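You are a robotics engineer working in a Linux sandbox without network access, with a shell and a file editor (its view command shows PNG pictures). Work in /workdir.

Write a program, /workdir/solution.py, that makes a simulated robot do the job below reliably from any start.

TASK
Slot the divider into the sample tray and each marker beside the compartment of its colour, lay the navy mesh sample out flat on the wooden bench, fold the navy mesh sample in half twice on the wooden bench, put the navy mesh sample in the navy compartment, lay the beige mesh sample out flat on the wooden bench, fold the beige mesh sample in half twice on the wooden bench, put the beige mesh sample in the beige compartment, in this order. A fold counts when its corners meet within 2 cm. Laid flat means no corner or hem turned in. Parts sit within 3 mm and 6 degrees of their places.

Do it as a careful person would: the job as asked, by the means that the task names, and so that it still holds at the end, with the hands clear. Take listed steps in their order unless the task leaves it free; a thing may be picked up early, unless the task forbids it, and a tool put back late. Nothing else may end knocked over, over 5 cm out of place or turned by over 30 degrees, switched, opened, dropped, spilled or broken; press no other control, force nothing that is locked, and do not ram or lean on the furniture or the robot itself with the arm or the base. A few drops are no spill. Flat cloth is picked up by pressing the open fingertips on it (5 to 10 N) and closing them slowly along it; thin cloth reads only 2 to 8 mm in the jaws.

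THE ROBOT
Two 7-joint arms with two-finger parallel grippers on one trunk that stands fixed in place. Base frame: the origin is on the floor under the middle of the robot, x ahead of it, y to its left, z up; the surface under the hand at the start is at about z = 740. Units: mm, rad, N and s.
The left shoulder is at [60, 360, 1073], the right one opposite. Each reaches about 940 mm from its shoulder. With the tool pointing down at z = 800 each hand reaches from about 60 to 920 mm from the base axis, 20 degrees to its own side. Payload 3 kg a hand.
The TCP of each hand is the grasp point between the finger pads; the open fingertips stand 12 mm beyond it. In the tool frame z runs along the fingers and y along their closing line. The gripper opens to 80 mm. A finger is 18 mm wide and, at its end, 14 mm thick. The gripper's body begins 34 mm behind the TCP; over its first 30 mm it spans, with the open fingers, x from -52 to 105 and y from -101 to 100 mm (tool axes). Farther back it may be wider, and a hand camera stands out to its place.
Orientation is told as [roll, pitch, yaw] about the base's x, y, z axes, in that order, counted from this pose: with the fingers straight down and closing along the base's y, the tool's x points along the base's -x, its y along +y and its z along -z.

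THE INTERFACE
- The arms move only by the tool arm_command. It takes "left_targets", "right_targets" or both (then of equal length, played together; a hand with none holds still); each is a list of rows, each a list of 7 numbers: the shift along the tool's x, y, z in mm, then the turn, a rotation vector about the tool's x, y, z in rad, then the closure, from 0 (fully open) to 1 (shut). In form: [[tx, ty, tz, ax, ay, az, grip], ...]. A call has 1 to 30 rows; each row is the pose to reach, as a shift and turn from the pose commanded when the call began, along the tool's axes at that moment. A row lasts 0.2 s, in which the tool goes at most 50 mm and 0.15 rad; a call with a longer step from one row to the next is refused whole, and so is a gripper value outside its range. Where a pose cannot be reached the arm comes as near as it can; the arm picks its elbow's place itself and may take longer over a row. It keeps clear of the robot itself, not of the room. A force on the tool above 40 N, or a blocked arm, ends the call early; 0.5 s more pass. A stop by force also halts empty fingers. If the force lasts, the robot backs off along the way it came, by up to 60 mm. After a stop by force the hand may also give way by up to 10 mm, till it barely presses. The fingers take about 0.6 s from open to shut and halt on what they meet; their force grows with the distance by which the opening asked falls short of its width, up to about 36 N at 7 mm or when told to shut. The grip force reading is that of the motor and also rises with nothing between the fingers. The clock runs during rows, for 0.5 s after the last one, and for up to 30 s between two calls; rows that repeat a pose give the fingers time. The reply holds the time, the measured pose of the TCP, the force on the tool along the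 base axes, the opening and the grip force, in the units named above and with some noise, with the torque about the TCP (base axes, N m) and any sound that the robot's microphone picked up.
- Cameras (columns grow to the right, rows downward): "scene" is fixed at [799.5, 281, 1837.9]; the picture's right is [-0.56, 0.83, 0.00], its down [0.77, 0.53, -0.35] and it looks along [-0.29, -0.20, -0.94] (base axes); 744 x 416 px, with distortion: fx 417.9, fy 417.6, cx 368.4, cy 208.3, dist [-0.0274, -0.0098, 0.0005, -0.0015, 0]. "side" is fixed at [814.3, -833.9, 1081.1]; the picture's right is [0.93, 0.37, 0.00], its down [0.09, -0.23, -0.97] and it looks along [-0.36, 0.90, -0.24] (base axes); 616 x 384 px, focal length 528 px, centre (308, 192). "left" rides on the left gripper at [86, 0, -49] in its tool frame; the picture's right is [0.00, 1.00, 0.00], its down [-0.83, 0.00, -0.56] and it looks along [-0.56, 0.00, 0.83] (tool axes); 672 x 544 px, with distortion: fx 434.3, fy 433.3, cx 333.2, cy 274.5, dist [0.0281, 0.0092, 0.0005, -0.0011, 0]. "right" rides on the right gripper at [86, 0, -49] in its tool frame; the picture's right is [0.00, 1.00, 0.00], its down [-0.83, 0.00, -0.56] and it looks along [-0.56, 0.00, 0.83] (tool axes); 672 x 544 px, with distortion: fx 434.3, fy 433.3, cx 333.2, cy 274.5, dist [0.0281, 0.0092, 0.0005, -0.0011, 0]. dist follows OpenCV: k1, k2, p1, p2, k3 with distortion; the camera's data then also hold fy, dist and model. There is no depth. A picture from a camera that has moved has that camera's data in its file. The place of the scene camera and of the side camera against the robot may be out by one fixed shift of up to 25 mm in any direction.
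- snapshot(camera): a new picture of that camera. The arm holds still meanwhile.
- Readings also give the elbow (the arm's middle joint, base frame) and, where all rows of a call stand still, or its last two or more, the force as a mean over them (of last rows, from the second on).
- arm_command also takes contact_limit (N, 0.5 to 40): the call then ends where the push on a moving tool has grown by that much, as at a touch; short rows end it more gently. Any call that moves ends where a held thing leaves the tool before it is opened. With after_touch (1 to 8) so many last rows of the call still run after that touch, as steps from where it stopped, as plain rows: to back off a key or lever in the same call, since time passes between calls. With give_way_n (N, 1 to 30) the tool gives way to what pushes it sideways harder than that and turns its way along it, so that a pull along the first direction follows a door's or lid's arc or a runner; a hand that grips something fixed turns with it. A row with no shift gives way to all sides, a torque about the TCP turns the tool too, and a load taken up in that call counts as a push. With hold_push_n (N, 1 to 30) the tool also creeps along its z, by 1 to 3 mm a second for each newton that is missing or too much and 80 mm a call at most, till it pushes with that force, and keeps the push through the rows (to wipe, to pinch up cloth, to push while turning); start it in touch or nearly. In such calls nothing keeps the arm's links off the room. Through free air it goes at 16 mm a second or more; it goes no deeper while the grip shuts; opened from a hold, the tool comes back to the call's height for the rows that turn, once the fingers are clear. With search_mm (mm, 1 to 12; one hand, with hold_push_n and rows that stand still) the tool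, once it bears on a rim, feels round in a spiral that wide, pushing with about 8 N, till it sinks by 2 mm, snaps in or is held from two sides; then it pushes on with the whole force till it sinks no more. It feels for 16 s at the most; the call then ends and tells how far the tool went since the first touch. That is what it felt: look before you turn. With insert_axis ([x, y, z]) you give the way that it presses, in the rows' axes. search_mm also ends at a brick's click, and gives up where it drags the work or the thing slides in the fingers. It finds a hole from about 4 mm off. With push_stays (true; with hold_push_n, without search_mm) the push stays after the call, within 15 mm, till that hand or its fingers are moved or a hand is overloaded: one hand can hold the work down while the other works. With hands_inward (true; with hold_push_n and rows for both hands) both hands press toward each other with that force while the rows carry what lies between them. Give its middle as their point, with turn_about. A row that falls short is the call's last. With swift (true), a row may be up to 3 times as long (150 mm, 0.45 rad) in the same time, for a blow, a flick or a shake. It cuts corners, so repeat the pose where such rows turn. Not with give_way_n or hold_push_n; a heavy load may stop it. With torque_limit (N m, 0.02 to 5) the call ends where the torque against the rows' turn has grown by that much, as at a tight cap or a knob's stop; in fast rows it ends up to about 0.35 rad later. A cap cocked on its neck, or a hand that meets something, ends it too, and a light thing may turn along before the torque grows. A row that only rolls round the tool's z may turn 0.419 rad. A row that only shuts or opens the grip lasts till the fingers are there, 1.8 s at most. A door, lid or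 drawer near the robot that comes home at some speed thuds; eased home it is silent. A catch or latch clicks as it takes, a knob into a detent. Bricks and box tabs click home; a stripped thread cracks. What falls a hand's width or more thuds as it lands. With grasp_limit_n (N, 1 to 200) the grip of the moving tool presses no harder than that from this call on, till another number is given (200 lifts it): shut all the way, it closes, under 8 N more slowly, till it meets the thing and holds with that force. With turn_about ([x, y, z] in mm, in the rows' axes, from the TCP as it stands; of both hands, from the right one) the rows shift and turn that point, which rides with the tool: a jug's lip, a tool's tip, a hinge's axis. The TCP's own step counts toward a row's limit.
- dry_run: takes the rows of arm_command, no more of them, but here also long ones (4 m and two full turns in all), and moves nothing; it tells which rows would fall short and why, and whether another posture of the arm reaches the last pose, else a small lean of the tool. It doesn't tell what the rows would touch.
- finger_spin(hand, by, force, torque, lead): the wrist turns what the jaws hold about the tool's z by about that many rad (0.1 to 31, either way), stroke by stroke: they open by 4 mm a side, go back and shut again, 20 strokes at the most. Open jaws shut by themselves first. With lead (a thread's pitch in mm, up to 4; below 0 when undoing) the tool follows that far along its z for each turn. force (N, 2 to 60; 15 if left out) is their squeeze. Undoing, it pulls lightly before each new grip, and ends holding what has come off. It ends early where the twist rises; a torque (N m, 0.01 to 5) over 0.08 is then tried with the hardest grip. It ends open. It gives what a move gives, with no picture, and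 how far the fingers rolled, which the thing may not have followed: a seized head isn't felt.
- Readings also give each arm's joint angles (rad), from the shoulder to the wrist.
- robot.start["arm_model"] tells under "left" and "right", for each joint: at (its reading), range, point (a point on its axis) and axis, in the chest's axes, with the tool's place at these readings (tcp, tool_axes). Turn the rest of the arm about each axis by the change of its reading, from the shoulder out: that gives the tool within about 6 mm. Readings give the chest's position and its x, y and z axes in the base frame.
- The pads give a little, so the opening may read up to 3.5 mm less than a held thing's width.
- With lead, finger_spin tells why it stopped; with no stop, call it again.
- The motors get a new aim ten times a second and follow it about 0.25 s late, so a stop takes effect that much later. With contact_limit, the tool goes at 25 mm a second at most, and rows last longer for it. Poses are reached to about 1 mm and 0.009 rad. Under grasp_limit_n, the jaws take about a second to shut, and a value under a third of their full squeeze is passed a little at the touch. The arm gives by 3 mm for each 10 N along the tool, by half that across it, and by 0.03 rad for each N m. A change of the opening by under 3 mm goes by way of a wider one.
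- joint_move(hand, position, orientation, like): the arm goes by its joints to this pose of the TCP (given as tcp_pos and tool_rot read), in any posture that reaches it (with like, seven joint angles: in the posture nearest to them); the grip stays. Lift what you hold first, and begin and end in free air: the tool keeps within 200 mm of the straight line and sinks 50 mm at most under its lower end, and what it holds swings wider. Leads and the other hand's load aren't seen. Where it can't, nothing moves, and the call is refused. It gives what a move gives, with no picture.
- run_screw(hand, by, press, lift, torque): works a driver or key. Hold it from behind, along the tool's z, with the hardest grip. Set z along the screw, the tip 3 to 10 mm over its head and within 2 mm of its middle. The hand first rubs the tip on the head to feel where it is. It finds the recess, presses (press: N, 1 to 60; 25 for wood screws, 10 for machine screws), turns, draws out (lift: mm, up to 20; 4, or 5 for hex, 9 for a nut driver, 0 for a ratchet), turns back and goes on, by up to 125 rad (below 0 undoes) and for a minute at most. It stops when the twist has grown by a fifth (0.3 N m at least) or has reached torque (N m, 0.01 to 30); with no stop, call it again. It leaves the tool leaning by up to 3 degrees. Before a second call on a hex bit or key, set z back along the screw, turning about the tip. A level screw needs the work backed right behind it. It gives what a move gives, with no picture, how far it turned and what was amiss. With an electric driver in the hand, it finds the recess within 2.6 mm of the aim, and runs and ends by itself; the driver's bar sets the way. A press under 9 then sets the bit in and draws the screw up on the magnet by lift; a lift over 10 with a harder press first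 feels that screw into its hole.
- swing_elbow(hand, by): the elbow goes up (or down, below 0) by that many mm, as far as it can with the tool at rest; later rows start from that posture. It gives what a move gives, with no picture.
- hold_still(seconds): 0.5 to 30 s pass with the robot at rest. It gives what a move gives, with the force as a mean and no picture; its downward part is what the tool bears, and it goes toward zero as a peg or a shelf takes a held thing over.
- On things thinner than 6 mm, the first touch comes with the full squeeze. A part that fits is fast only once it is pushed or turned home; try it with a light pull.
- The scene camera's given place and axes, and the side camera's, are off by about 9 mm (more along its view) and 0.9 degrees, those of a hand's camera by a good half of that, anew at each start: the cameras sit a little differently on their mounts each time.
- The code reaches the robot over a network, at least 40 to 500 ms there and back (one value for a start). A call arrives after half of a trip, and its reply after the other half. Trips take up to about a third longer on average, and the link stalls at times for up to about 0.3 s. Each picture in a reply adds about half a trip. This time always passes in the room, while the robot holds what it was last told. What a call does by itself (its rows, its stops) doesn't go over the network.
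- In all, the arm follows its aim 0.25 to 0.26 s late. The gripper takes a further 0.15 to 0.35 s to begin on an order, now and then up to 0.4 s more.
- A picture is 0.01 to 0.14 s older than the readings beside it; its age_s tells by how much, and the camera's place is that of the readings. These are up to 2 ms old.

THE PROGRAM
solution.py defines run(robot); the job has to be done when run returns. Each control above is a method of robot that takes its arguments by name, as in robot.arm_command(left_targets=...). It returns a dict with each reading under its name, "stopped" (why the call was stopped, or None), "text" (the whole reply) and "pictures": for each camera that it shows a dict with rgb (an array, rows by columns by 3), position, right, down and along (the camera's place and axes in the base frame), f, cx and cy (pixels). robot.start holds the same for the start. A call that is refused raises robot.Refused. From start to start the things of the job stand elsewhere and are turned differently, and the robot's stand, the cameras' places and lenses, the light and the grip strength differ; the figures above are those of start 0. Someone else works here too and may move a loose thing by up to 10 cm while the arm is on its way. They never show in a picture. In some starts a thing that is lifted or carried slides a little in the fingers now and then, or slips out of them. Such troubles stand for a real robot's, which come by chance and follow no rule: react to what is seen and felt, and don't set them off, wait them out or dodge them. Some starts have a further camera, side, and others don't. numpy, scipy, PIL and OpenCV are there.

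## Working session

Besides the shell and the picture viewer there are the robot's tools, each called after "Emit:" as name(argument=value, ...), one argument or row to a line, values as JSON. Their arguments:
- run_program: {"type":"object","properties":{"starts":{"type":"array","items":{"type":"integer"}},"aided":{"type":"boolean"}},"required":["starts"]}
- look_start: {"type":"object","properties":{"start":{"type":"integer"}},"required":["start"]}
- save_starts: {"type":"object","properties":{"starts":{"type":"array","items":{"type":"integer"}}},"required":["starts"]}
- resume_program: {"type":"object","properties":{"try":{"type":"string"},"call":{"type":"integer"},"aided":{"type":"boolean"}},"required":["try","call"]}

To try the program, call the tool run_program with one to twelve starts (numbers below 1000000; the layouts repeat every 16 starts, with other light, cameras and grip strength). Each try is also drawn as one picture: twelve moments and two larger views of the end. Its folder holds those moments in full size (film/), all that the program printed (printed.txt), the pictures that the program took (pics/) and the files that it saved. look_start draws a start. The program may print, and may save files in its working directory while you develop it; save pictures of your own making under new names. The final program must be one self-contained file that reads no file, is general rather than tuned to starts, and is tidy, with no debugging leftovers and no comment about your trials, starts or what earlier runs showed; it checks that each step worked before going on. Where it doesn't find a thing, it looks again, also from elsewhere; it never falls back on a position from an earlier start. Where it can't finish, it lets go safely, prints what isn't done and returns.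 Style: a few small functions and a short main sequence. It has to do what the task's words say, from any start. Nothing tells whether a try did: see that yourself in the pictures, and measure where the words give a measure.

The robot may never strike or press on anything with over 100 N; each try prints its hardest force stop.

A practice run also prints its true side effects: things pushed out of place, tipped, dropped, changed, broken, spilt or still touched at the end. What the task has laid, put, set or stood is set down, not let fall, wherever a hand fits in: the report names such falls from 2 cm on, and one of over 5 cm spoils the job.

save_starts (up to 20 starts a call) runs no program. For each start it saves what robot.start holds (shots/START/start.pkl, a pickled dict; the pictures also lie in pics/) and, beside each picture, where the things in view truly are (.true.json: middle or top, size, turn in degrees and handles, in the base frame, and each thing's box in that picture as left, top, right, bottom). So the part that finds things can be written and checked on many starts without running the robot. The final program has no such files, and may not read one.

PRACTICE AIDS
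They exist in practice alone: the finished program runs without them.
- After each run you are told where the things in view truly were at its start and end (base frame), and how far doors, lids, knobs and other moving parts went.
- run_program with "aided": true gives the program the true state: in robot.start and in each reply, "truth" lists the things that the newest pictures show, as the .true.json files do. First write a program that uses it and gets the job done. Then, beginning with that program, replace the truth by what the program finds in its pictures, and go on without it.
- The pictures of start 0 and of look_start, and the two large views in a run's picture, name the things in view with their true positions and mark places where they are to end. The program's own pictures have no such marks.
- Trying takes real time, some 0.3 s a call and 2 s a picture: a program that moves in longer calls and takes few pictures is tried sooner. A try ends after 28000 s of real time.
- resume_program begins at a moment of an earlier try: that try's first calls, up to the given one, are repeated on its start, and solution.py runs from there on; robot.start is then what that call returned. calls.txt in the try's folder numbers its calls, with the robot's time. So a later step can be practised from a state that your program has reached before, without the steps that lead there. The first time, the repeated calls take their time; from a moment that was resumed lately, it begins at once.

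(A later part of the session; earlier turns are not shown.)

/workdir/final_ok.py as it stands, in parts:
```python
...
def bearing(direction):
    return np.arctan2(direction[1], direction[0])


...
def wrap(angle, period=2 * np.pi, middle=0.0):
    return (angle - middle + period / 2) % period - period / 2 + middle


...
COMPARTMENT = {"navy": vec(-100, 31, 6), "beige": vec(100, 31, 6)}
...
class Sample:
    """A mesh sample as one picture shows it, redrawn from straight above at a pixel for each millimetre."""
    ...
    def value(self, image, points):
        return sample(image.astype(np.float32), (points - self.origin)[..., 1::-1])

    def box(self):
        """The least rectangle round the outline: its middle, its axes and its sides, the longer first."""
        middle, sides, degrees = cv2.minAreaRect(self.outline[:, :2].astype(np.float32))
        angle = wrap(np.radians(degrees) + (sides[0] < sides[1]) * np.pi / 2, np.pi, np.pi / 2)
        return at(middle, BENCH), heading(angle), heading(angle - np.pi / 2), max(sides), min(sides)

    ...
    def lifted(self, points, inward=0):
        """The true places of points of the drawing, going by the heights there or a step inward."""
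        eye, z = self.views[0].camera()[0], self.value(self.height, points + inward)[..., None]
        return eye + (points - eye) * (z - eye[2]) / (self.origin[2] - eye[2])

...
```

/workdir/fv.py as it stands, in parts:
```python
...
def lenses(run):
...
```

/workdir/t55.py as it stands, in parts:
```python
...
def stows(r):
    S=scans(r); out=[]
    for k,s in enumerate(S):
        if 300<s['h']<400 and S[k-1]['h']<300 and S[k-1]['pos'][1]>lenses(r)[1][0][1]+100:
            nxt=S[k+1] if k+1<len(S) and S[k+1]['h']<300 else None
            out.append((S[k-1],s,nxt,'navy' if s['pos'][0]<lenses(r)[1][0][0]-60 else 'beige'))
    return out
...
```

```bash
cd /workdir; ls runs/054_start501 | head; for d in runs/054_start*; do echo $d; grep -h SHUTTLE $d/*.txt $d/*/*.txt 2>/dev/null| sed 's/SHUTTLE//' | cut -c1-170; done
```

```text
calls.txt
film
film.png
log.txt
pics
printed.txt
solution.py
runs/054_start501
 STACK None 828
runs/054_start502
 STACK [5.0, 11.0] 1332
 S 1 [7.0, 16.0]  len [151.0, 165.0] y [-84.0, 84.0] x [-74.0, 82.0] 1 [-6, 12, 14, 13, 12, 13, 19, 30, 44, 49, 44, -1]
  drag24 2 [7.0, 17.0]  len [151.0, 179.0] y [-108.0, 77.0] x [-73.0, 82.0] 3 [11, 15, 13, 12, 13, 13, 16, 25, 39, 42, 37, 30]
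 S 3 [-0.0, 9.0] HUMP len [133.0, 154.0] y [-59.0, 85.0] x [-78.0, 72.0] 89 [-6, 38, 41, 35, 25, 17, 15, 14, 14, 14, 15, -6]
  drag32 4 [2.0, -0.0] HUMP len [114.0, 147.0] y [-60.0, 79.0] x [-49.0, 102.0] 84 [-6, 46, 45, 37, 24, 19, 19, 17, 16, 17, 19, -6]
runs/054_start503
 STACK [-0.0, 6.0] 1612
 T 1 [0.0, 19.0] HUMP len [156.0, 165.0] y [-73.0, 100.0] x [-85.0, 72.0] 0 [23, 27, 21, 16, 13, 15, 23, 36, 46, 48, 41, -6]
  drag32 2 [3.0, 16.0]  len [157.0, 193.0] y [-107.0, 83.0] x [-87.0, 72.0] 0 [12, 14, 13, 12, 12, 13, 13, 17, 25, 29, 30, 29]
 T 3 [0.0, 1.0] HUMP len [158.0, 161.0] y [-76.0, 85.0] x [-87.0, 76.0] -90 [-6, 36, 37, 37, 37, 36, 36, 38, 40, 42, 43, 41]
runs/054_start507
 STACK [-2.0, 8.0] 1147
 E 1 [2.0, 13.0]  len [152.0, 187.0] y [-97.0, 91.0] x [-89.0, 67.0] -3 [23, 23, 25, 24, 18, 14, 13, 14, 17, 22, 27, 29]
  drag21 2 [2.0, 14.0] HUMP len [151.0, 189.0] y [-79.0, 111.0] x [-88.0, 69.0] -3 [25, 24, 23, 21, 16, 13, 13, 13, 16, 21, 26, 28]
 Sr 3 [2.0, 5.0] HUMP len [165.0, 168.0] y [-97.0, 85.0] x [-86.0, 89.0] -81 [-6, 32, 34, 37, 39, 42, 45, 47, 48, 50, 51, 49]
  drag11 4 [-3.0, 22.0]  len [159.0, 178.0] y [-111.0, 95.0] x [-99.0, 91.0] 21 [16, 21, 18, 16, 15, 14, 14, 28, 35, 39, 41, 38]
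 E 5 [-2.0, 36.0]  len [154.0, 196.0] y [-114.0, 101.0] x [-89.0, 89.0] 10 [4, 28, 25, 25, 23, 16, 16, 22, 28, 34, 38, 38]
  drag12 6 [-3.0, 37.0]  len [158.0, 199.0] y [-103.0, 111.0] x [-93.0, 88.0] 9 [5, 25, 23, 23, 21, 16, 14, 20, 25, 29, 34, 36]
 E 7 [-2.0, 25.0]  len [155.0, 193.0] y [-95.0, 111.0] x [-86.0, 85.0] 7 [20, 22, 20, 17, 15, 14, 17, 23, 28, 32, 35, 36]
runs/054_start508
 STACK [-1.0, 12.0] 692
 S 1 [-1.0, 23.0] HUMP len [153.0, 147.0] y [-93.0, 65.0] x [-84.0, 67.0] -1 [-6, 12, 28, 28, 23, 18, 20, 25, 31, 38, 42, 29]
  drag15 2 [0.0, 22.0]  len [155.0, 147.0] y [-112.0, 58.0] x [-85.0, 70.0] 0 [-6, 25, 26, 27, 20, 16, 18, 22, 27, 34, 36, -6]
 S 3 [-4.0, 26.0] HUMP len [148.0, 155.0] y [-105.0, 66.0] x [-89.0, 89.0] 8 [-6, -6, 27, 26, 24, 17, 15, 17, 22, 30, 35, 33]
 Sr 4 [-2.0, 19.0] HUMP len [146.0, 167.0] y [-113.0, 73.0] x [-87.0, 81.0] 4 [-6, 30, 29, 21, 22, 18, 14, 16, 22, 29, 36, 37]
 Sr 5 [-13.0, 23.0] HUMP len [145.0, 172.0] y [-96.0, 87.0] x [-92.0, 71.0] 4 [-6, 27, 26, 16, 17, 19, 18, 20, 25, 29, 35, 38]
  drag13 6 [9.0, 27.0] HUMP len [147.0, 183.0] y [-119.0, 64.0] x [-87.0, 71.0] 2 [38, 37, 32, 20, 19, 19, 19, 20, 23, 27, 32, 32]
 Sr 7 [45.0, 45.0] HUMP len [143.0, 179.0] y [-114.0, 71.0] x [-75.0, 96.0] 4 [5, 31, 21, 19, 12, 23, 25, 28, 33, 39, 40, 36]
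runs/054_start511
 STACK [-1.0, 9.0] 714
 S 1 None  len None y [-113.0, 67.0] x [-93.0, 80.0] 8 [-6, -6, 17, 19, 18, 15, 14, 20, 48, 59, 65, 57]
runs/054_start517
 STACK [-1.0, 9.0] 927
 T 1 [3.0, 16.0]  len [155.0, 187.0] y [-85.0, 110.0] x [-90.0, 83.0] -7 [23, 24, 16, 13, 12, 12, 13, 17, 29, 35, 35, 30]
 T 2 [3.0, 20.0]  len [150.0, 195.0] y [-95.0, 115.0] x [-96.0, 91.0] -16 [12, 14, 12, 12, 12, 12, 12, 16, 29, 36, 35, 30]
 T 3 [-3.0, 20.0]  len [150.0, 196.0] y [-82.0, 113.0] x [-82.0, 79.0] -4 [14, 16, 14, 14, 14, 14, 14, 17, 25, 32, 34, 31]
 E nopinch
runs/054_start524
 STACK [-2.0, 10.0] 786
 T 1 [3.0, -0.0] HUMP len [143.0, 159.0] y [-100.0, 70.0] x [-86.0, 76.0] -89 [-6, 18, 20, 22, 24, 27, 30, 37, 44, 49, 49, -6]
  drag9 2 [4.0, 2.0] HUMP len [145.0, 157.0] y [-93.0, 70.0] x [-96.0, 71.0] -89 [-6, 17, 17, 18, 19, 22, 26, 33, 40, 46, 47, -6]
 S nopinch
runs/054_start527
 STACK [-0.0, 8.0] 1125
 T 1 [3.0, 12.0]  len [151.0, 187.0] y [-77.0, 115.0] x [-89.0, 77.0] -6 [19, 18, 14, 13, 13, 13, 13, 17, 27, 34, 35, 31]
 T 2 [1.0, 21.0] HUMP len [154.0, 179.0] y [-89.0, 92.0] x [-86.0, 72.0] -3 [24, 34, 27, 23, 18, 16, 16, 24, 41, 49, 47, 32]
  drag20 3 [1.0, 19.0] HUMP len [152.0, 183.0] y [-105.0, 80.0] x [-86.0, 69.0] -2 [18, 26, 20, 16, 13, 11, 12, 19, 33, 41, 41, 31]
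 Sr 4 [3.0, 16.0]  len [156.0, 187.0] y [-77.0, 110.0] x [-87.0, 67.0] 0 [11, 19, 19, 19, 17, 15, 15, 21, 31, 39, 39, 32]
 T 5 [4.0, 20.0] HUMP len [155.0, 182.0] y [-85.0, 105.0] x [-87.0, 79.0] -6 [18, 28, 24, 21, 17, 13, 14, 21, 36, 43, 42, 31]
  drag24 6 [3.0, 18.0] HUMP len [154.0, 187.0] y [-105.0, 85.0] x [-87.0, 72.0] -4 [13, 25, 22, 21, 18, 15, 15, 22, 36, 42, 40, 32]
runs/054_start533
 STACK [-1.0, 6.0] 800
 E 1 [-3.0, 19.0]  len [153.0, 190.0] y [-111.0, 95.0] x [-94.0, 80.0] 8 [23, 27, 26, 23, 17, 13, 14, 16, 19, 24, 28, 30]
  drag17 2 [-3.0, 20.0]  len [153.0, 190.0] y [-94.0, 110.0] x [-94.0, 76.0] 7 [26, 27, 26, 22, 17, 14, 14, 15, 19, 23, 28, 30]
 E 3 [-2.0, 29.0]  len [153.0, 200.0] y [-112.0, 93.0] x [-81.0, 86.0] 5 [8, 14, 15, 16, 15, 14, 14, 15, 18, 23, 28, 32]
 E nopinch
runs/054_start540
runs/054_start543
 STACK [-2.0, 11.0] 714
 E 1 [-1.0, 14.0] HUMP len [152.0, 189.0] y [-106.0, 89.0] x [-85.0, 74.0] 4 [24, 26, 26, 24, 17, 13, 13, 14, 17, 22, 27, 29]
  drag23 2 [-2.0, 16.0] HUMP len [153.0, 191.0] y [-83.0, 109.0] x [-84.0, 71.0] 4 [27, 27, 26, 22, 17, 14, 14, 16, 19, 24, 29, 32]
 Sr 3 [2.0, 26.0]  len [149.0, 192.0] y [-91.0, 114.0] x [-88.0, 83.0] -9 [12, 15, 14, 14, 15, 14, 15, 22, 30, 35, 35, 32]
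 E nopinch
```

```bash
cd /workdir; cat fv.py t58.py t55.py mke.sh; cat runs/053_start505/printed.txt; grep -h "4 layers" runs/053_start*/printed.txt | awk '{print $8}' | sort -n | uniq -c | tr '\n' ';'
```

```text
exec(open('/workdir/kv.py').read())
def pics(run):
    out=[]
    for f in glob.glob(run+'/pics/*.json'):
        n,h=os.path.basename(f)[:-5].split('_')
        if int(n)>0: j=json.load(open(f)); out.append((int(n),h,f[:-5]+'.png',np.array(j['position']),np.array(j['along'])))
    return sorted(out,key=lambda p:p[0])
def scans(run):
    P=pics(run); out=[]; i=0
    while i<len(P)-2:
        if P[i+2][0]<=P[i][0]+5 and P[i][1]==P[i+1][1]==P[i+2][1] and abs(P[i][3][2]-P[i+2][3][2])<15:
            n,h,f,p,a=P[i]; out.append(dict(n=n,hand=h,files=[q[2] for q in P[i:i+3]],h=p[2]-740,pos=p)); i+=3
        else: i+=1
    return out
LC={}
def lenses(run):
    f=run+'/lens.pkl'
    if not os.path.exists(f):
        V,tray=calib2(run); L={'right':V[0].lens.copy(),'left':np.zeros(6)}
        v=pv([p for p in pics(run) if p[1]=='left'][0][2],L['left'])
        seed = TRAY.hunt([v], tray[0][None], tray[1][None], [10, 10, 6, .02, .02, .03])
        TRAY.fit([v], *tray, [], [L['left']], True, [TRAY.fit([v], *seed, range(6), signed=True)])
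        pickle.dump((L,tray),open(f,'wb'))
    return pickle.load(open(f,'rb'))
def calib2(run):
    lens=np.zeros(6); views=[pv(p[2],lens) for p in pics(run) if p[1]=='right' and p[0]<30][:4]
    pose=tray_in(views[0])
    seeds = [TRAY.fit([view], *TRAY.hunt([view], pose[0][None], pose[1][None], [10, 10, 6, .02, .02, .03]), range(6), signed=True) for view in views]
    return views, TRAY.fit(views, at(pose[0], BENCH), yawed(bearing(pose[1][:, 0])), [0, 1, 5], [lens], True, seeds)
def ssmp(run,sc,c,reach=None,z=None):
    L,_=lenses(run); V=[pv(f,L[sc['hand']]) for f in sc['files']]
    z=z or (743 if sc['h']>400 else 759); reach=reach or (330 if sc['h']>300 else 110)
    return Sample(V,c,V[0].on_plane(V[0].inner[:2,2]-[0,55],z)[0],reach,z)
def rgb(f,g=None):
    r=cv2.imread(f)[...,::-1]; return 255*(r/255.)**(g or (0.6 if np.median(r[150:350,250:420])<110 else 1.3))
def times(run): return {int(l.split()[0]):float(l.split()[1]) for l in open(run+'/calls.txt')}
exec(open('/workdir/fv.py').read())
r='runs/'+sys.argv[1]; a,b=map(int,sys.argv[2].split('-')); w=int(sys.argv[4])
sheet([tag(cv2.resize(rgb(s['files'][0]),(w,int(w*544/672)),interpolation=cv2.INTER_AREA),s['n'],.6) for s in scans(r) if a<=s['n']<=b],int(sys.argv[3]))
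exec(open('/workdir/fv.py').read())
def stows(r):
    S=scans(r); out=[]
    for k,s in enumerate(S):
        if 300<s['h']<400 and S[k-1]['h']<300 and S[k-1]['pos'][1]>lenses(r)[1][0][1]+100:
            nxt=S[k+1] if k+1<len(S) and S[k+1]['h']<300 else None
            out.append((S[k-1],s,nxt,'navy' if s['pos'][0]<lenses(r)[1][0][0]-60 else 'beige'))
    return out
def topview(r,sc,centre,reach,z,scale=1.5,k=0):
    L,_=lenses(r); v=pv(sc['files'][k],L[sc['hand']]); st=np.arange(-reach,reach,1/scale)
    px=v.pixels(at(centre,z)+lattice(st,st,[0])).reshape(len(st),-1,2).astype(np.float32)
    im=cv2.remap(v.rgb.astype(np.float32),px,None,cv2.INTER_CUBIC).clip(0,255); m=np.median(im[len(st)//3:-len(st)//3,len(st)//3:-len(st)//3])
    return 255*(im/255)**(np.log(.5)/np.log(np.clip(m,20,235)/255))
if __name__=='__main__':
    ims=[]
    for r in sorted(glob.glob('runs/053*')):
        if r[-3:] not in sys.argv[1:]: continue
        L,tray=lenses(r)
        for a,b,c,col in stows(r):
            ims.append(tag(topview(r,b,tray[0]+tray[1]@COMPARTMENT[col],130,757,1.3),f"{r[-3:]} {b['n']}",.6))
    sheet(ims,5)
#!/bin/bash
cd /workdir; cat fin/*.py lib_052/dev.py $1 > solution.py; python3 -m pyflakes solution.py | grep -v -E "redefinition|multiple imports"
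Done: find the tray.
Done: slot the divider.
Done: slot the navy marker.
Done: slot the beige marker.
Done: find a bare place on the bench.
Stopped by Trouble('the samples are taking too long'). Not done: lay out, fold and stow the navy sample; lay out, fold and stow the beige sample; check that the samples are still in their compartments; check that the parts are still in their slots.
      1 1;      2 2;      2 3;      5 4;      1 5;      6 6;      6 7;      6 8;      7 9;      8 10;      3 11;      5 12;      9 13;      2 14;      1 16;      2 20;      1 24;      1 25;      1 27;      1 33;      1 46;      1 53;      1 67;      1 68;
```

```bash
cd /workdir; python3 t58.py 053_start505 0-520 5 300
```

```text
(no output)
```

View /workdir/v/a.png

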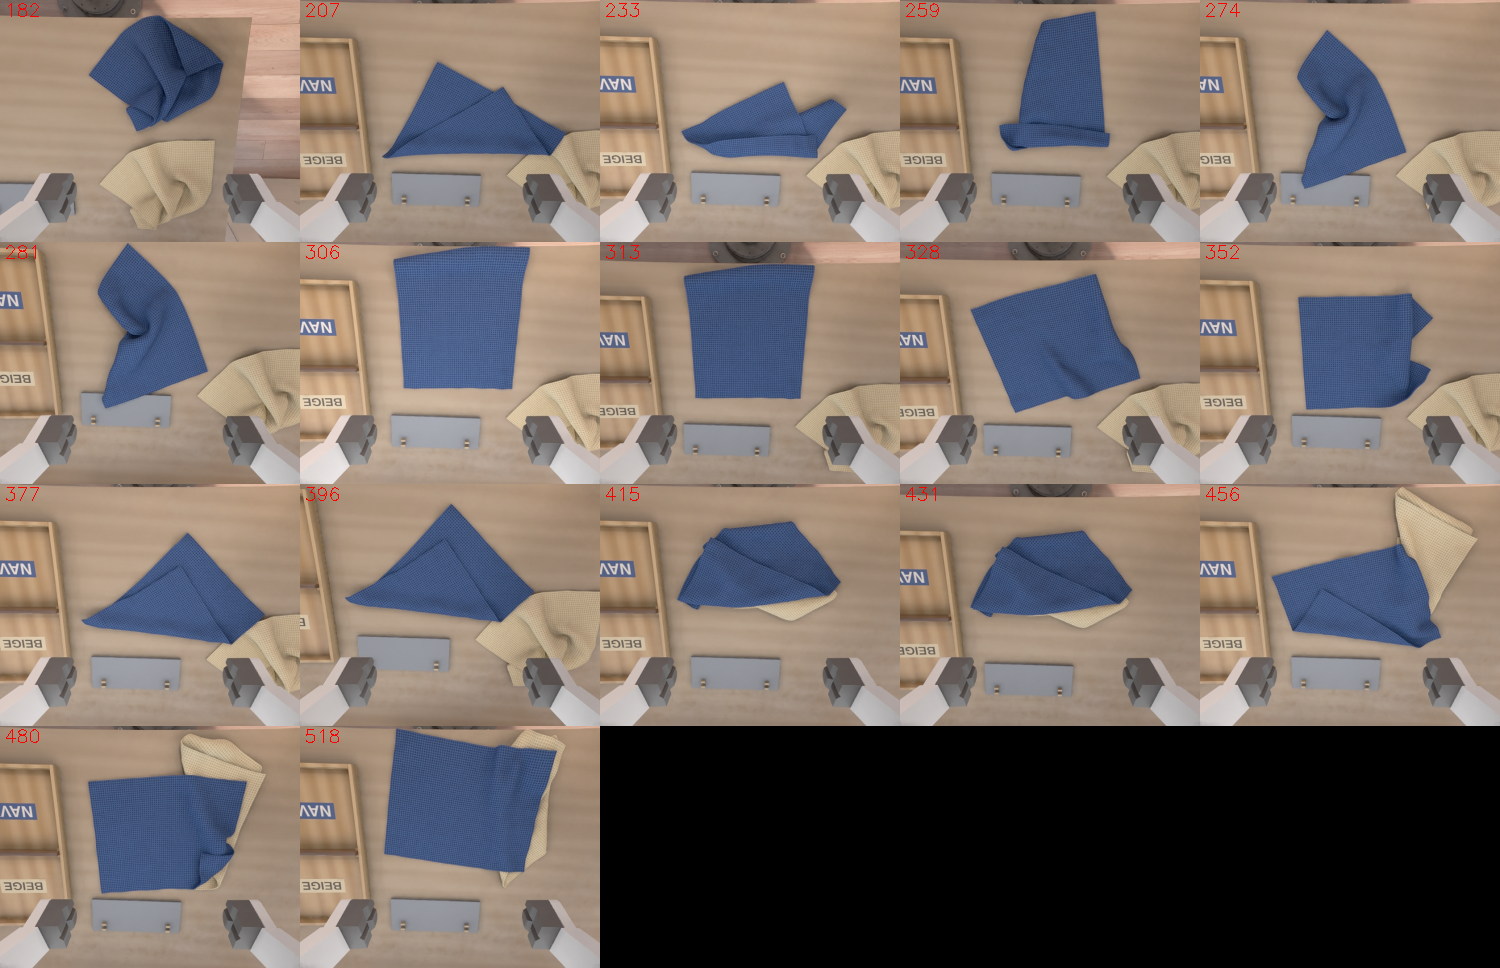

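```bash
cd /workdir; sed -n 1,30p exp/h1.py | cut -c1-260; cat lib_052/dev.py | cut -c1-220; cat sub.py; cat t45.py
```

```text
V4 = {'A': (56, 25, 0, 0), 'B': (45, 14, 0, 0), 'C': (45, 8, 0.3, 0), 'D': (40, 9, 0, 1)}
def smooth_out(f, end, floor, how):
    arms, axes = f.arms, tool(bearing(end.legs[0]))
    if how == 'drag':
        spot = at(end.point + [60, 112] @ end.legs, floor + TIP + 12)
        arms.move('right', gap=60); axes = tool(bearing(end.legs[0]) + np.pi / 2)
        if arms.travel('right', spot + UP * 35, axes):
            arms.touch('right', spot); arms.move('right', rows=3, hold_push_n=4)
            arms.glide({'right': [(arms.pos('right') + end.legs[1] * 24,)]}, step=4, hold_push_n=4)
            f.release(['right'], 60)
    else:
        spot = at(end.point + [70, 68] @ end.legs, floor + TIP + 55)
        if arms.travel('right', spot, axes): f.let_spring({'right': -end.legs[1]}, floor + 9)
def measure(f, colour, tag, g, h, nf):
    whole = f.see(colour, 330, nf - BENCH + 13); end = f.inspect(colour, g, h, 4, nf)
    log('SHUTTLE', tag, NOB[0] + 1, nf - BENCH, end and (end.point - g) @ h.T, end and whole.sides(end.point, end.legs), vec(*whole.box()[3:]))
    oblique(f, colour, g)
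    return end
def shuttle(f, colour, end, names):
    floor = BENCH; bench = (end.point.copy(), np.eye(3)[:2]); f.cell.check_tray()
    centre, frame = f.cell.tray; home = frame.T[:2] * np.sign(frame[0, 0])
    for i, n in enumerate(names):
        goal = centre + frame @ COMPARTMENT[['navy', 'beige'][(i // 2 + startno() // 16) % 2]] - [78, 99] @ home
        P['free4'] = V4[n]
        g, h, nf = (goal, home, BENCH + 6) if floor == BENCH else (*bench, BENCH)
        if not f.carry_stack(colour, end.point, end.legs, floor, g, h, nf):
            log('SHUTTLE', n, 'nopinch'); return
        end = measure(f, colour, n, g, h, nf)
        for how in ('drag', 'spring')[::1 if (i + startno()) % 3 else -1]:
            if end and end.humped:
import os, time, pickle
def log(*a):
    with open('log.txt','a') as f: print(*[np.round(x,2).tolist() if isinstance(x,np.ndarray) else round(float(x),3) if isinstance(x,(float,np.floating)) else x for x in a], file=f)
def startno(): return int(os.getcwd().split('start')[-1].split('_')[0])
def runno(): return int(os.path.basename(os.getcwd()).split('_')[0])
TRUTH = {}; LIMIT = 900
class Spy:
    def __init__(s, robot):
        s.r = robot; s.start = robot.start; s.Refused = robot.Refused; s.n = 0; s.note(robot.start); s.t0 = time.time()
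    def note(s, rep):
        for t in (rep.get('truth') or []):
            if isinstance(t, dict): TRUTH[t['name']] = t
    def __getattr__(s, name):
        def call(**kw):
            if time.time()-s.t0 > LIMIT: raise SystemExit('dev time limit')
            t = time.time(); rep = getattr(s.r, name)(**kw); s.note(rep); s.n += 1
            if name == 'snapshot':
                log('  #%d snap %s' % (s.n, kw['camera']))
                if rep.get('truth'): pickle.dump(dict(TRUTH), open('truth_%03d.pkl' % s.n, 'wb'))
            elif 'time' in rep:
                hs = [h for h in HANDS if h+'_targets' in kw or kw.get('hand') == h]
                log('  #%d %s %.0fs t=%.0f' % (s.n, name[:5], time.time()-t, rep['time']), (rep['stopped'] or '')[:160], *['%s %s f%s w%s' % (h[0], rep[h+'_tcp_pos'], rep[h+'_contact_force'], rep[h+'_grip_width']) for h 
            return rep
        return call

NM={'divider':'tray divider','navy':'navy marker','beige':'beige marker'}
def truth(n, pose):
    t = TRUTH.get(NM[n])
    return ('err', pose[0]-t['centre'], t['tilt']) if t else ()
def keep(name, v):
    pickle.dump(dict(rgb=v.rgb.astype(np.uint8), place=v.place, frame=v.frame, inner=v.inner, lens=v.lens.copy()), open(name+'.pkl','wb'))

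NSHOW=[0]
def show(m, colour):
    t=m.tone; im=np.clip((280*np.exp(t)-12)/(1+np.exp(t)),0,255); im=np.clip((im-im[m.seen].mean())*1.3+140,0,255).astype(np.uint8); im[~m.seen]//=3
    Q=lambda p:(int(round(p[1]-m.origin[1])),int(round(p[0]-m.origin[0])))
    if m.area:
        for p in m.outline[::3]: im[Q(p)[::-1]]=(255,0,0)
    for c in m.corners:
        for l in c.legs: cv2.line(im,Q(c.point),Q(c.point+l*c.clear),(0,255,0),1)
        cv2.putText(im,str(int(c.clear)),Q(c.point+c.legs.sum(0)*25),0,0.6,(255,255,0),2)
    NSHOW[0]+=1; [keep('s%02d_%d'%(NSHOW[0],k),v) for k,v in enumerate(m.views)]; cv2.imwrite('s%02d.jpg'%NSHOW[0], im[...,::-1])
    if m.area and len(im)>300: b=m.box(); log('see s%02d'%NSHOW[0], colour, int(m.area), m.whole, b[0][:2].round(), round(b[3]), round(b[4]), round(np.degrees(bearing(b[1])),1), [int(c.clear) for c in m.corners], 'FLAT'*
NOB=[0]
def oblique(f, colour, c):
    f.arms.park('left'); tray = c[1] < f.side - 250
    v=f.arms.look('right', at(c,750+6*tray)+[8,8,0], 170, 0.6 if tray else 0.85, 0.9); NOB[0]+=1
    if v: keep('ob%02d'%NOB[0], v); log('oblique', NOB[0])
def guarded(fn):
    def run(robot):
        import traceback
        try: fn(Spy(robot))
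        except Trouble as e: log('TROUBLE', e)
        except Exception: log('CRASH', traceback.format_exc()); print('CRASH')
    return run
def sub(path, pairs):
    s=open(path).read()
    for a,b,new in pairs:
        i=s.index(a); j=s.index(b,i) if b else i+len(a)
        s=s[:i]+new+s[j:]
    open(path,'w').write(s)
# replay smoke test of the final file with saved views
import sys,pickle,glob,re,numpy as np
exec(open('/workdir/solution.py').read()); from fake import Fake
def kv(p):
    v=pickle.load(open(p,'rb')); K=v['inner']
    return View(dict(rgb=v['rgb'],position=v['place'],right=v['frame'][:,0],down=v['frame'][:,1],along=v['frame'][:,2],f=K[0,0],fy=K[1,1],cx=K[0,2],cy=K[1,2]),v['lens'])
for rn,skip in (('052_start439',[8]),):
    L=open(f'runs/{rn}/log.txt').read(); t=eval(re.search(r'^tray (\[.*?\]) (\S+)',L,re.M).group(1)); front=float(re.search(r'^zone (\S+)',L,re.M).group(1))
    W=iter([eval(x) for x in re.findall(r'^pinched (\[.*?\])',L,re.M)])
    r=Fake(globals(),3,0); seq=iter([n for n in range(1,30) if n not in skip and glob.glob(f'runs/{rn}/s{n:02d}_0.pkl')][:9 if skip else 12])
    def scan(s,hand,spot,distance,tilt=.12,yaw=0):
        s.look(hand,spot,distance,tilt,yaw); n=next(seq); print(' scan',n,distance,end=''); return [kv(f'runs/{rn}/s{n:02d}_{k}.pkl') for k in range(3)]
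    Arms.scan=scan
    def survey(s): s.tray=(vec(*t),np.eye(3))
    Cell.survey=survey; Cell.check_tray=lambda s:None; Folder.find_front=lambda s,b:front
    def fp(s,name,others):
        s.parts[name]=(vec(t[0]+100,t[1]+330,762),yawed(np.pi/2)); r.width=SIZE[name][1]-1; return []
    Cell.find_parts=fp; Cell.pick=lambda s,n,g,v:(s.arms.move('right',gap=0),1); Cell.looks_seated=lambda *a:True; tray_near=lambda *a:None
    if 'ph' not in globals(): ph=Cell.press_home; td=Folder.touch_down
    Cell.press_home=lambda s,n:(ph(s,n),1)
    Folder.still_there=lambda *a:True
    def touch(s,p,c,pl): r.width=min(next(W)); return td(s,p,c,pl)
    Folder.touch_down=touch
    m=re.search(r'^fold1 \S+ \S+ (\[.*?\]) (\[.*?\])',L,re.M)
    Folder.corner_below=lambda s,h,c: m and vec(*eval(m.group(1+(h=='right'))))
    COMPARTMENT["navy"]=COMPARTMENT.pop("beige"); seq=iter(list(seq)+[9]); run(r); print(r.bad)
```

```bash
cd /workdir; cat > t63.py <<'E'
exec(open('/workdir/t55.py').read().split("if __name__")[0])
for r in sorted(glob.glob('runs/053*'))[int(sys.argv[1])::2]:
    L,tray=lenses(r); h=tray[1].T[:2]*np.sign(tray[1][0,0])
    for a,b,c,col in stows(r)[:3]:
        ctr=tray[0]+tray[1]@COMPARTMENT[col]
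        V=[pv(f,L[b['hand']]) for f in b['files']]; s=Sample(V,col,ctr,150,759)
        if s.area<2000: continue
        rel=(s.lifted(s.outline[::5])-ctr)@h.T
        prof=s.value(s.height,ctr-h[0]*30+np.outer(np.arange(-105,110,15),h[1]))-746
        print(r[-3:],b['n'],col,'x',rel[:,0].min().round(),rel[:,0].max().round(),'y',rel[:,1].min().round(),rel[:,1].max().round(),round(np.degrees(wrap(bearing(s.box()[2])-bearing(h[0]),np.pi/2))),prof.round().astype(int).tolist())
E
(OMP_NUM_THREADS=1 python3 t63.py 0 > /tmp/a0 & OMP_NUM_THREADS=1 python3 t63.py 1 > /tmp/a1; wait); cat /tmp/a0 /tmp/a1
```

```text
500 431 navy x -94.0 71.0 y -97.0 102.0 6 [-6, -6, 13, 20, 25, 23, 17, 15, 16, 18, 22, 27, 29, 21, -6]
500 598 beige x -78.0 80.0 y -89.0 110.0 4 [-6, -6, 20, 23, 22, 17, 13, 12, 14, 14, 17, 22, 27, 30, 16]
502 586 navy x -86.0 75.0 y -117.0 61.0 -3 [10, 27, 41, 39, 30, 22, 19, 19, 24, 27, 27, -6, -6, -6, -6]
502 930 navy x -90.0 82.0 y -116.0 72.0 -8 [-6, 35, 39, 37, 27, 17, 14, 15, 18, 25, 31, 32, -6, -6, -6]
502 1243 navy x -81.0 71.0 y -81.0 107.0 0 [-6, -6, 15, 15, 16, 16, 15, 15, 14, 14, 16, 21, 26, 30, 25]
504 506 navy x -81.0 78.0 y -106.0 75.0 -2 [-6, -6, 31, 44, 48, 39, 25, 19, 17, 21, 26, 27, -5, -6, -6]
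504 796 navy x -93.0 62.0 y -86.0 109.0 3 [-6, -6, 24, 21, 19, 18, 14, 12, 12, 12, 15, 20, 26, 29, 23]
504 1035 navy x -88.0 67.0 y -103.0 88.0 1 [-6, 23, 25, 29, 28, 22, 16, 14, 15, 17, 23, 28, 29, -6, -6]
506 340 navy x -76.0 75.0 y -94.0 98.0 0 [-6, 11, 13, 15, 14, 13, 12, 13, 13, 14, 17, 23, 28, 27, -6]
506 503 beige x -88.0 70.0 y -90.0 105.0 4 [-6, -6, 15, 16, 17, 17, 14, 12, 12, 13, 16, 22, 27, 27, -6]
508 336 navy x -85.0 71.0 y -95.0 111.0 5 [-6, -4, 14, 15, 15, 14, 13, 13, 14, 16, 20, 25, 30, 32, -6]
508 714 beige x -77.0 75.0 y -115.0 80.0 0 [9, 13, 13, 14, 14, 13, 12, 12, 14, 18, 24, 29, 17, -6, -6]
510 341 navy x -83.0 73.0 y -98.0 96.0 -4 [-6, 10, 11, 18, 23, 23, 25, 28, 28, 28, 28, 30, 32, 28, -6]
510 500 beige x -90.0 74.0 y -84.0 115.0 5 [-6, -6, 15, 15, 15, 15, 14, 13, 14, 14, 16, 21, 26, 29, 18]
501 353 navy x -88.0 77.0 y -83.0 115.0 4 [-6, -6, 13, 20, 24, 26, 22, 16, 13, 13, 14, 19, 25, 28, 22]
501 656 navy x -89.0 72.0 y -84.0 112.0 3 [-6, -6, 13, 15, 19, 22, 22, 19, 19, 18, 18, 22, 27, 29, 21]
501 812 beige x -83.0 78.0 y -88.0 110.0 4 [-6, -6, 15, 17, 20, 21, 18, 14, 14, 15, 17, 23, 28, 30, -3]
503 402 navy x -98.0 75.0 y -86.0 117.0 9 [-6, -6, 11, 13, 22, 25, 22, 15, 12, 12, 13, 18, 24, 26, 21]
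503 564 beige x -81.0 72.0 y -86.0 101.0 1 [-6, -6, 20, 22, 26, 25, 17, 13, 13, 13, 17, 23, 28, 26, -6]
503 840 beige x -90.0 66.0 y -75.0 123.0 -1 [-6, -6, -6, 23, 26, 28, 24, 17, 14, 14, 17, 20, 26, 30, 23]
507 357 navy x -83.0 74.0 y -96.0 110.0 4 [-6, 4, 20, 24, 23, 20, 15, 13, 13, 14, 18, 23, 29, 31, -6]
507 601 navy x -90.0 69.0 y -83.0 113.0 2 [-6, -6, 12, 14, 16, 17, 15, 13, 13, 14, 15, 21, 26, 28, 22]
507 764 beige x -79.0 72.0 y -74.0 113.0 -1 [-6, -6, -6, 20, 22, 23, 21, 16, 13, 14, 16, 19, 25, 30, 27]
509 683 navy x -79.0 76.0 y -79.0 113.0 -2 [-6, -6, -6, 15, 15, 17, 17, 15, 14, 15, 17, 20, 25, 28, 27]
509 880 beige x -80.0 81.0 y -84.0 106.0 0 [-6, -6, 11, 13, 20, 25, 23, 16, 12, 13, 15, 21, 26, 28, -6]
511 370 navy x -89.0 70.0 y -106.0 96.0 7 [-6, 12, 15, 15, 15, 14, 14, 14, 14, 16, 21, 27, 31, 18, -6]
511 557 beige x -94.0 79.0 y -98.0 105.0 6 [-6, 11, 14, 15, 16, 15, 14, 13, 14, 14, 18, 23, 27, 26, -6]
```

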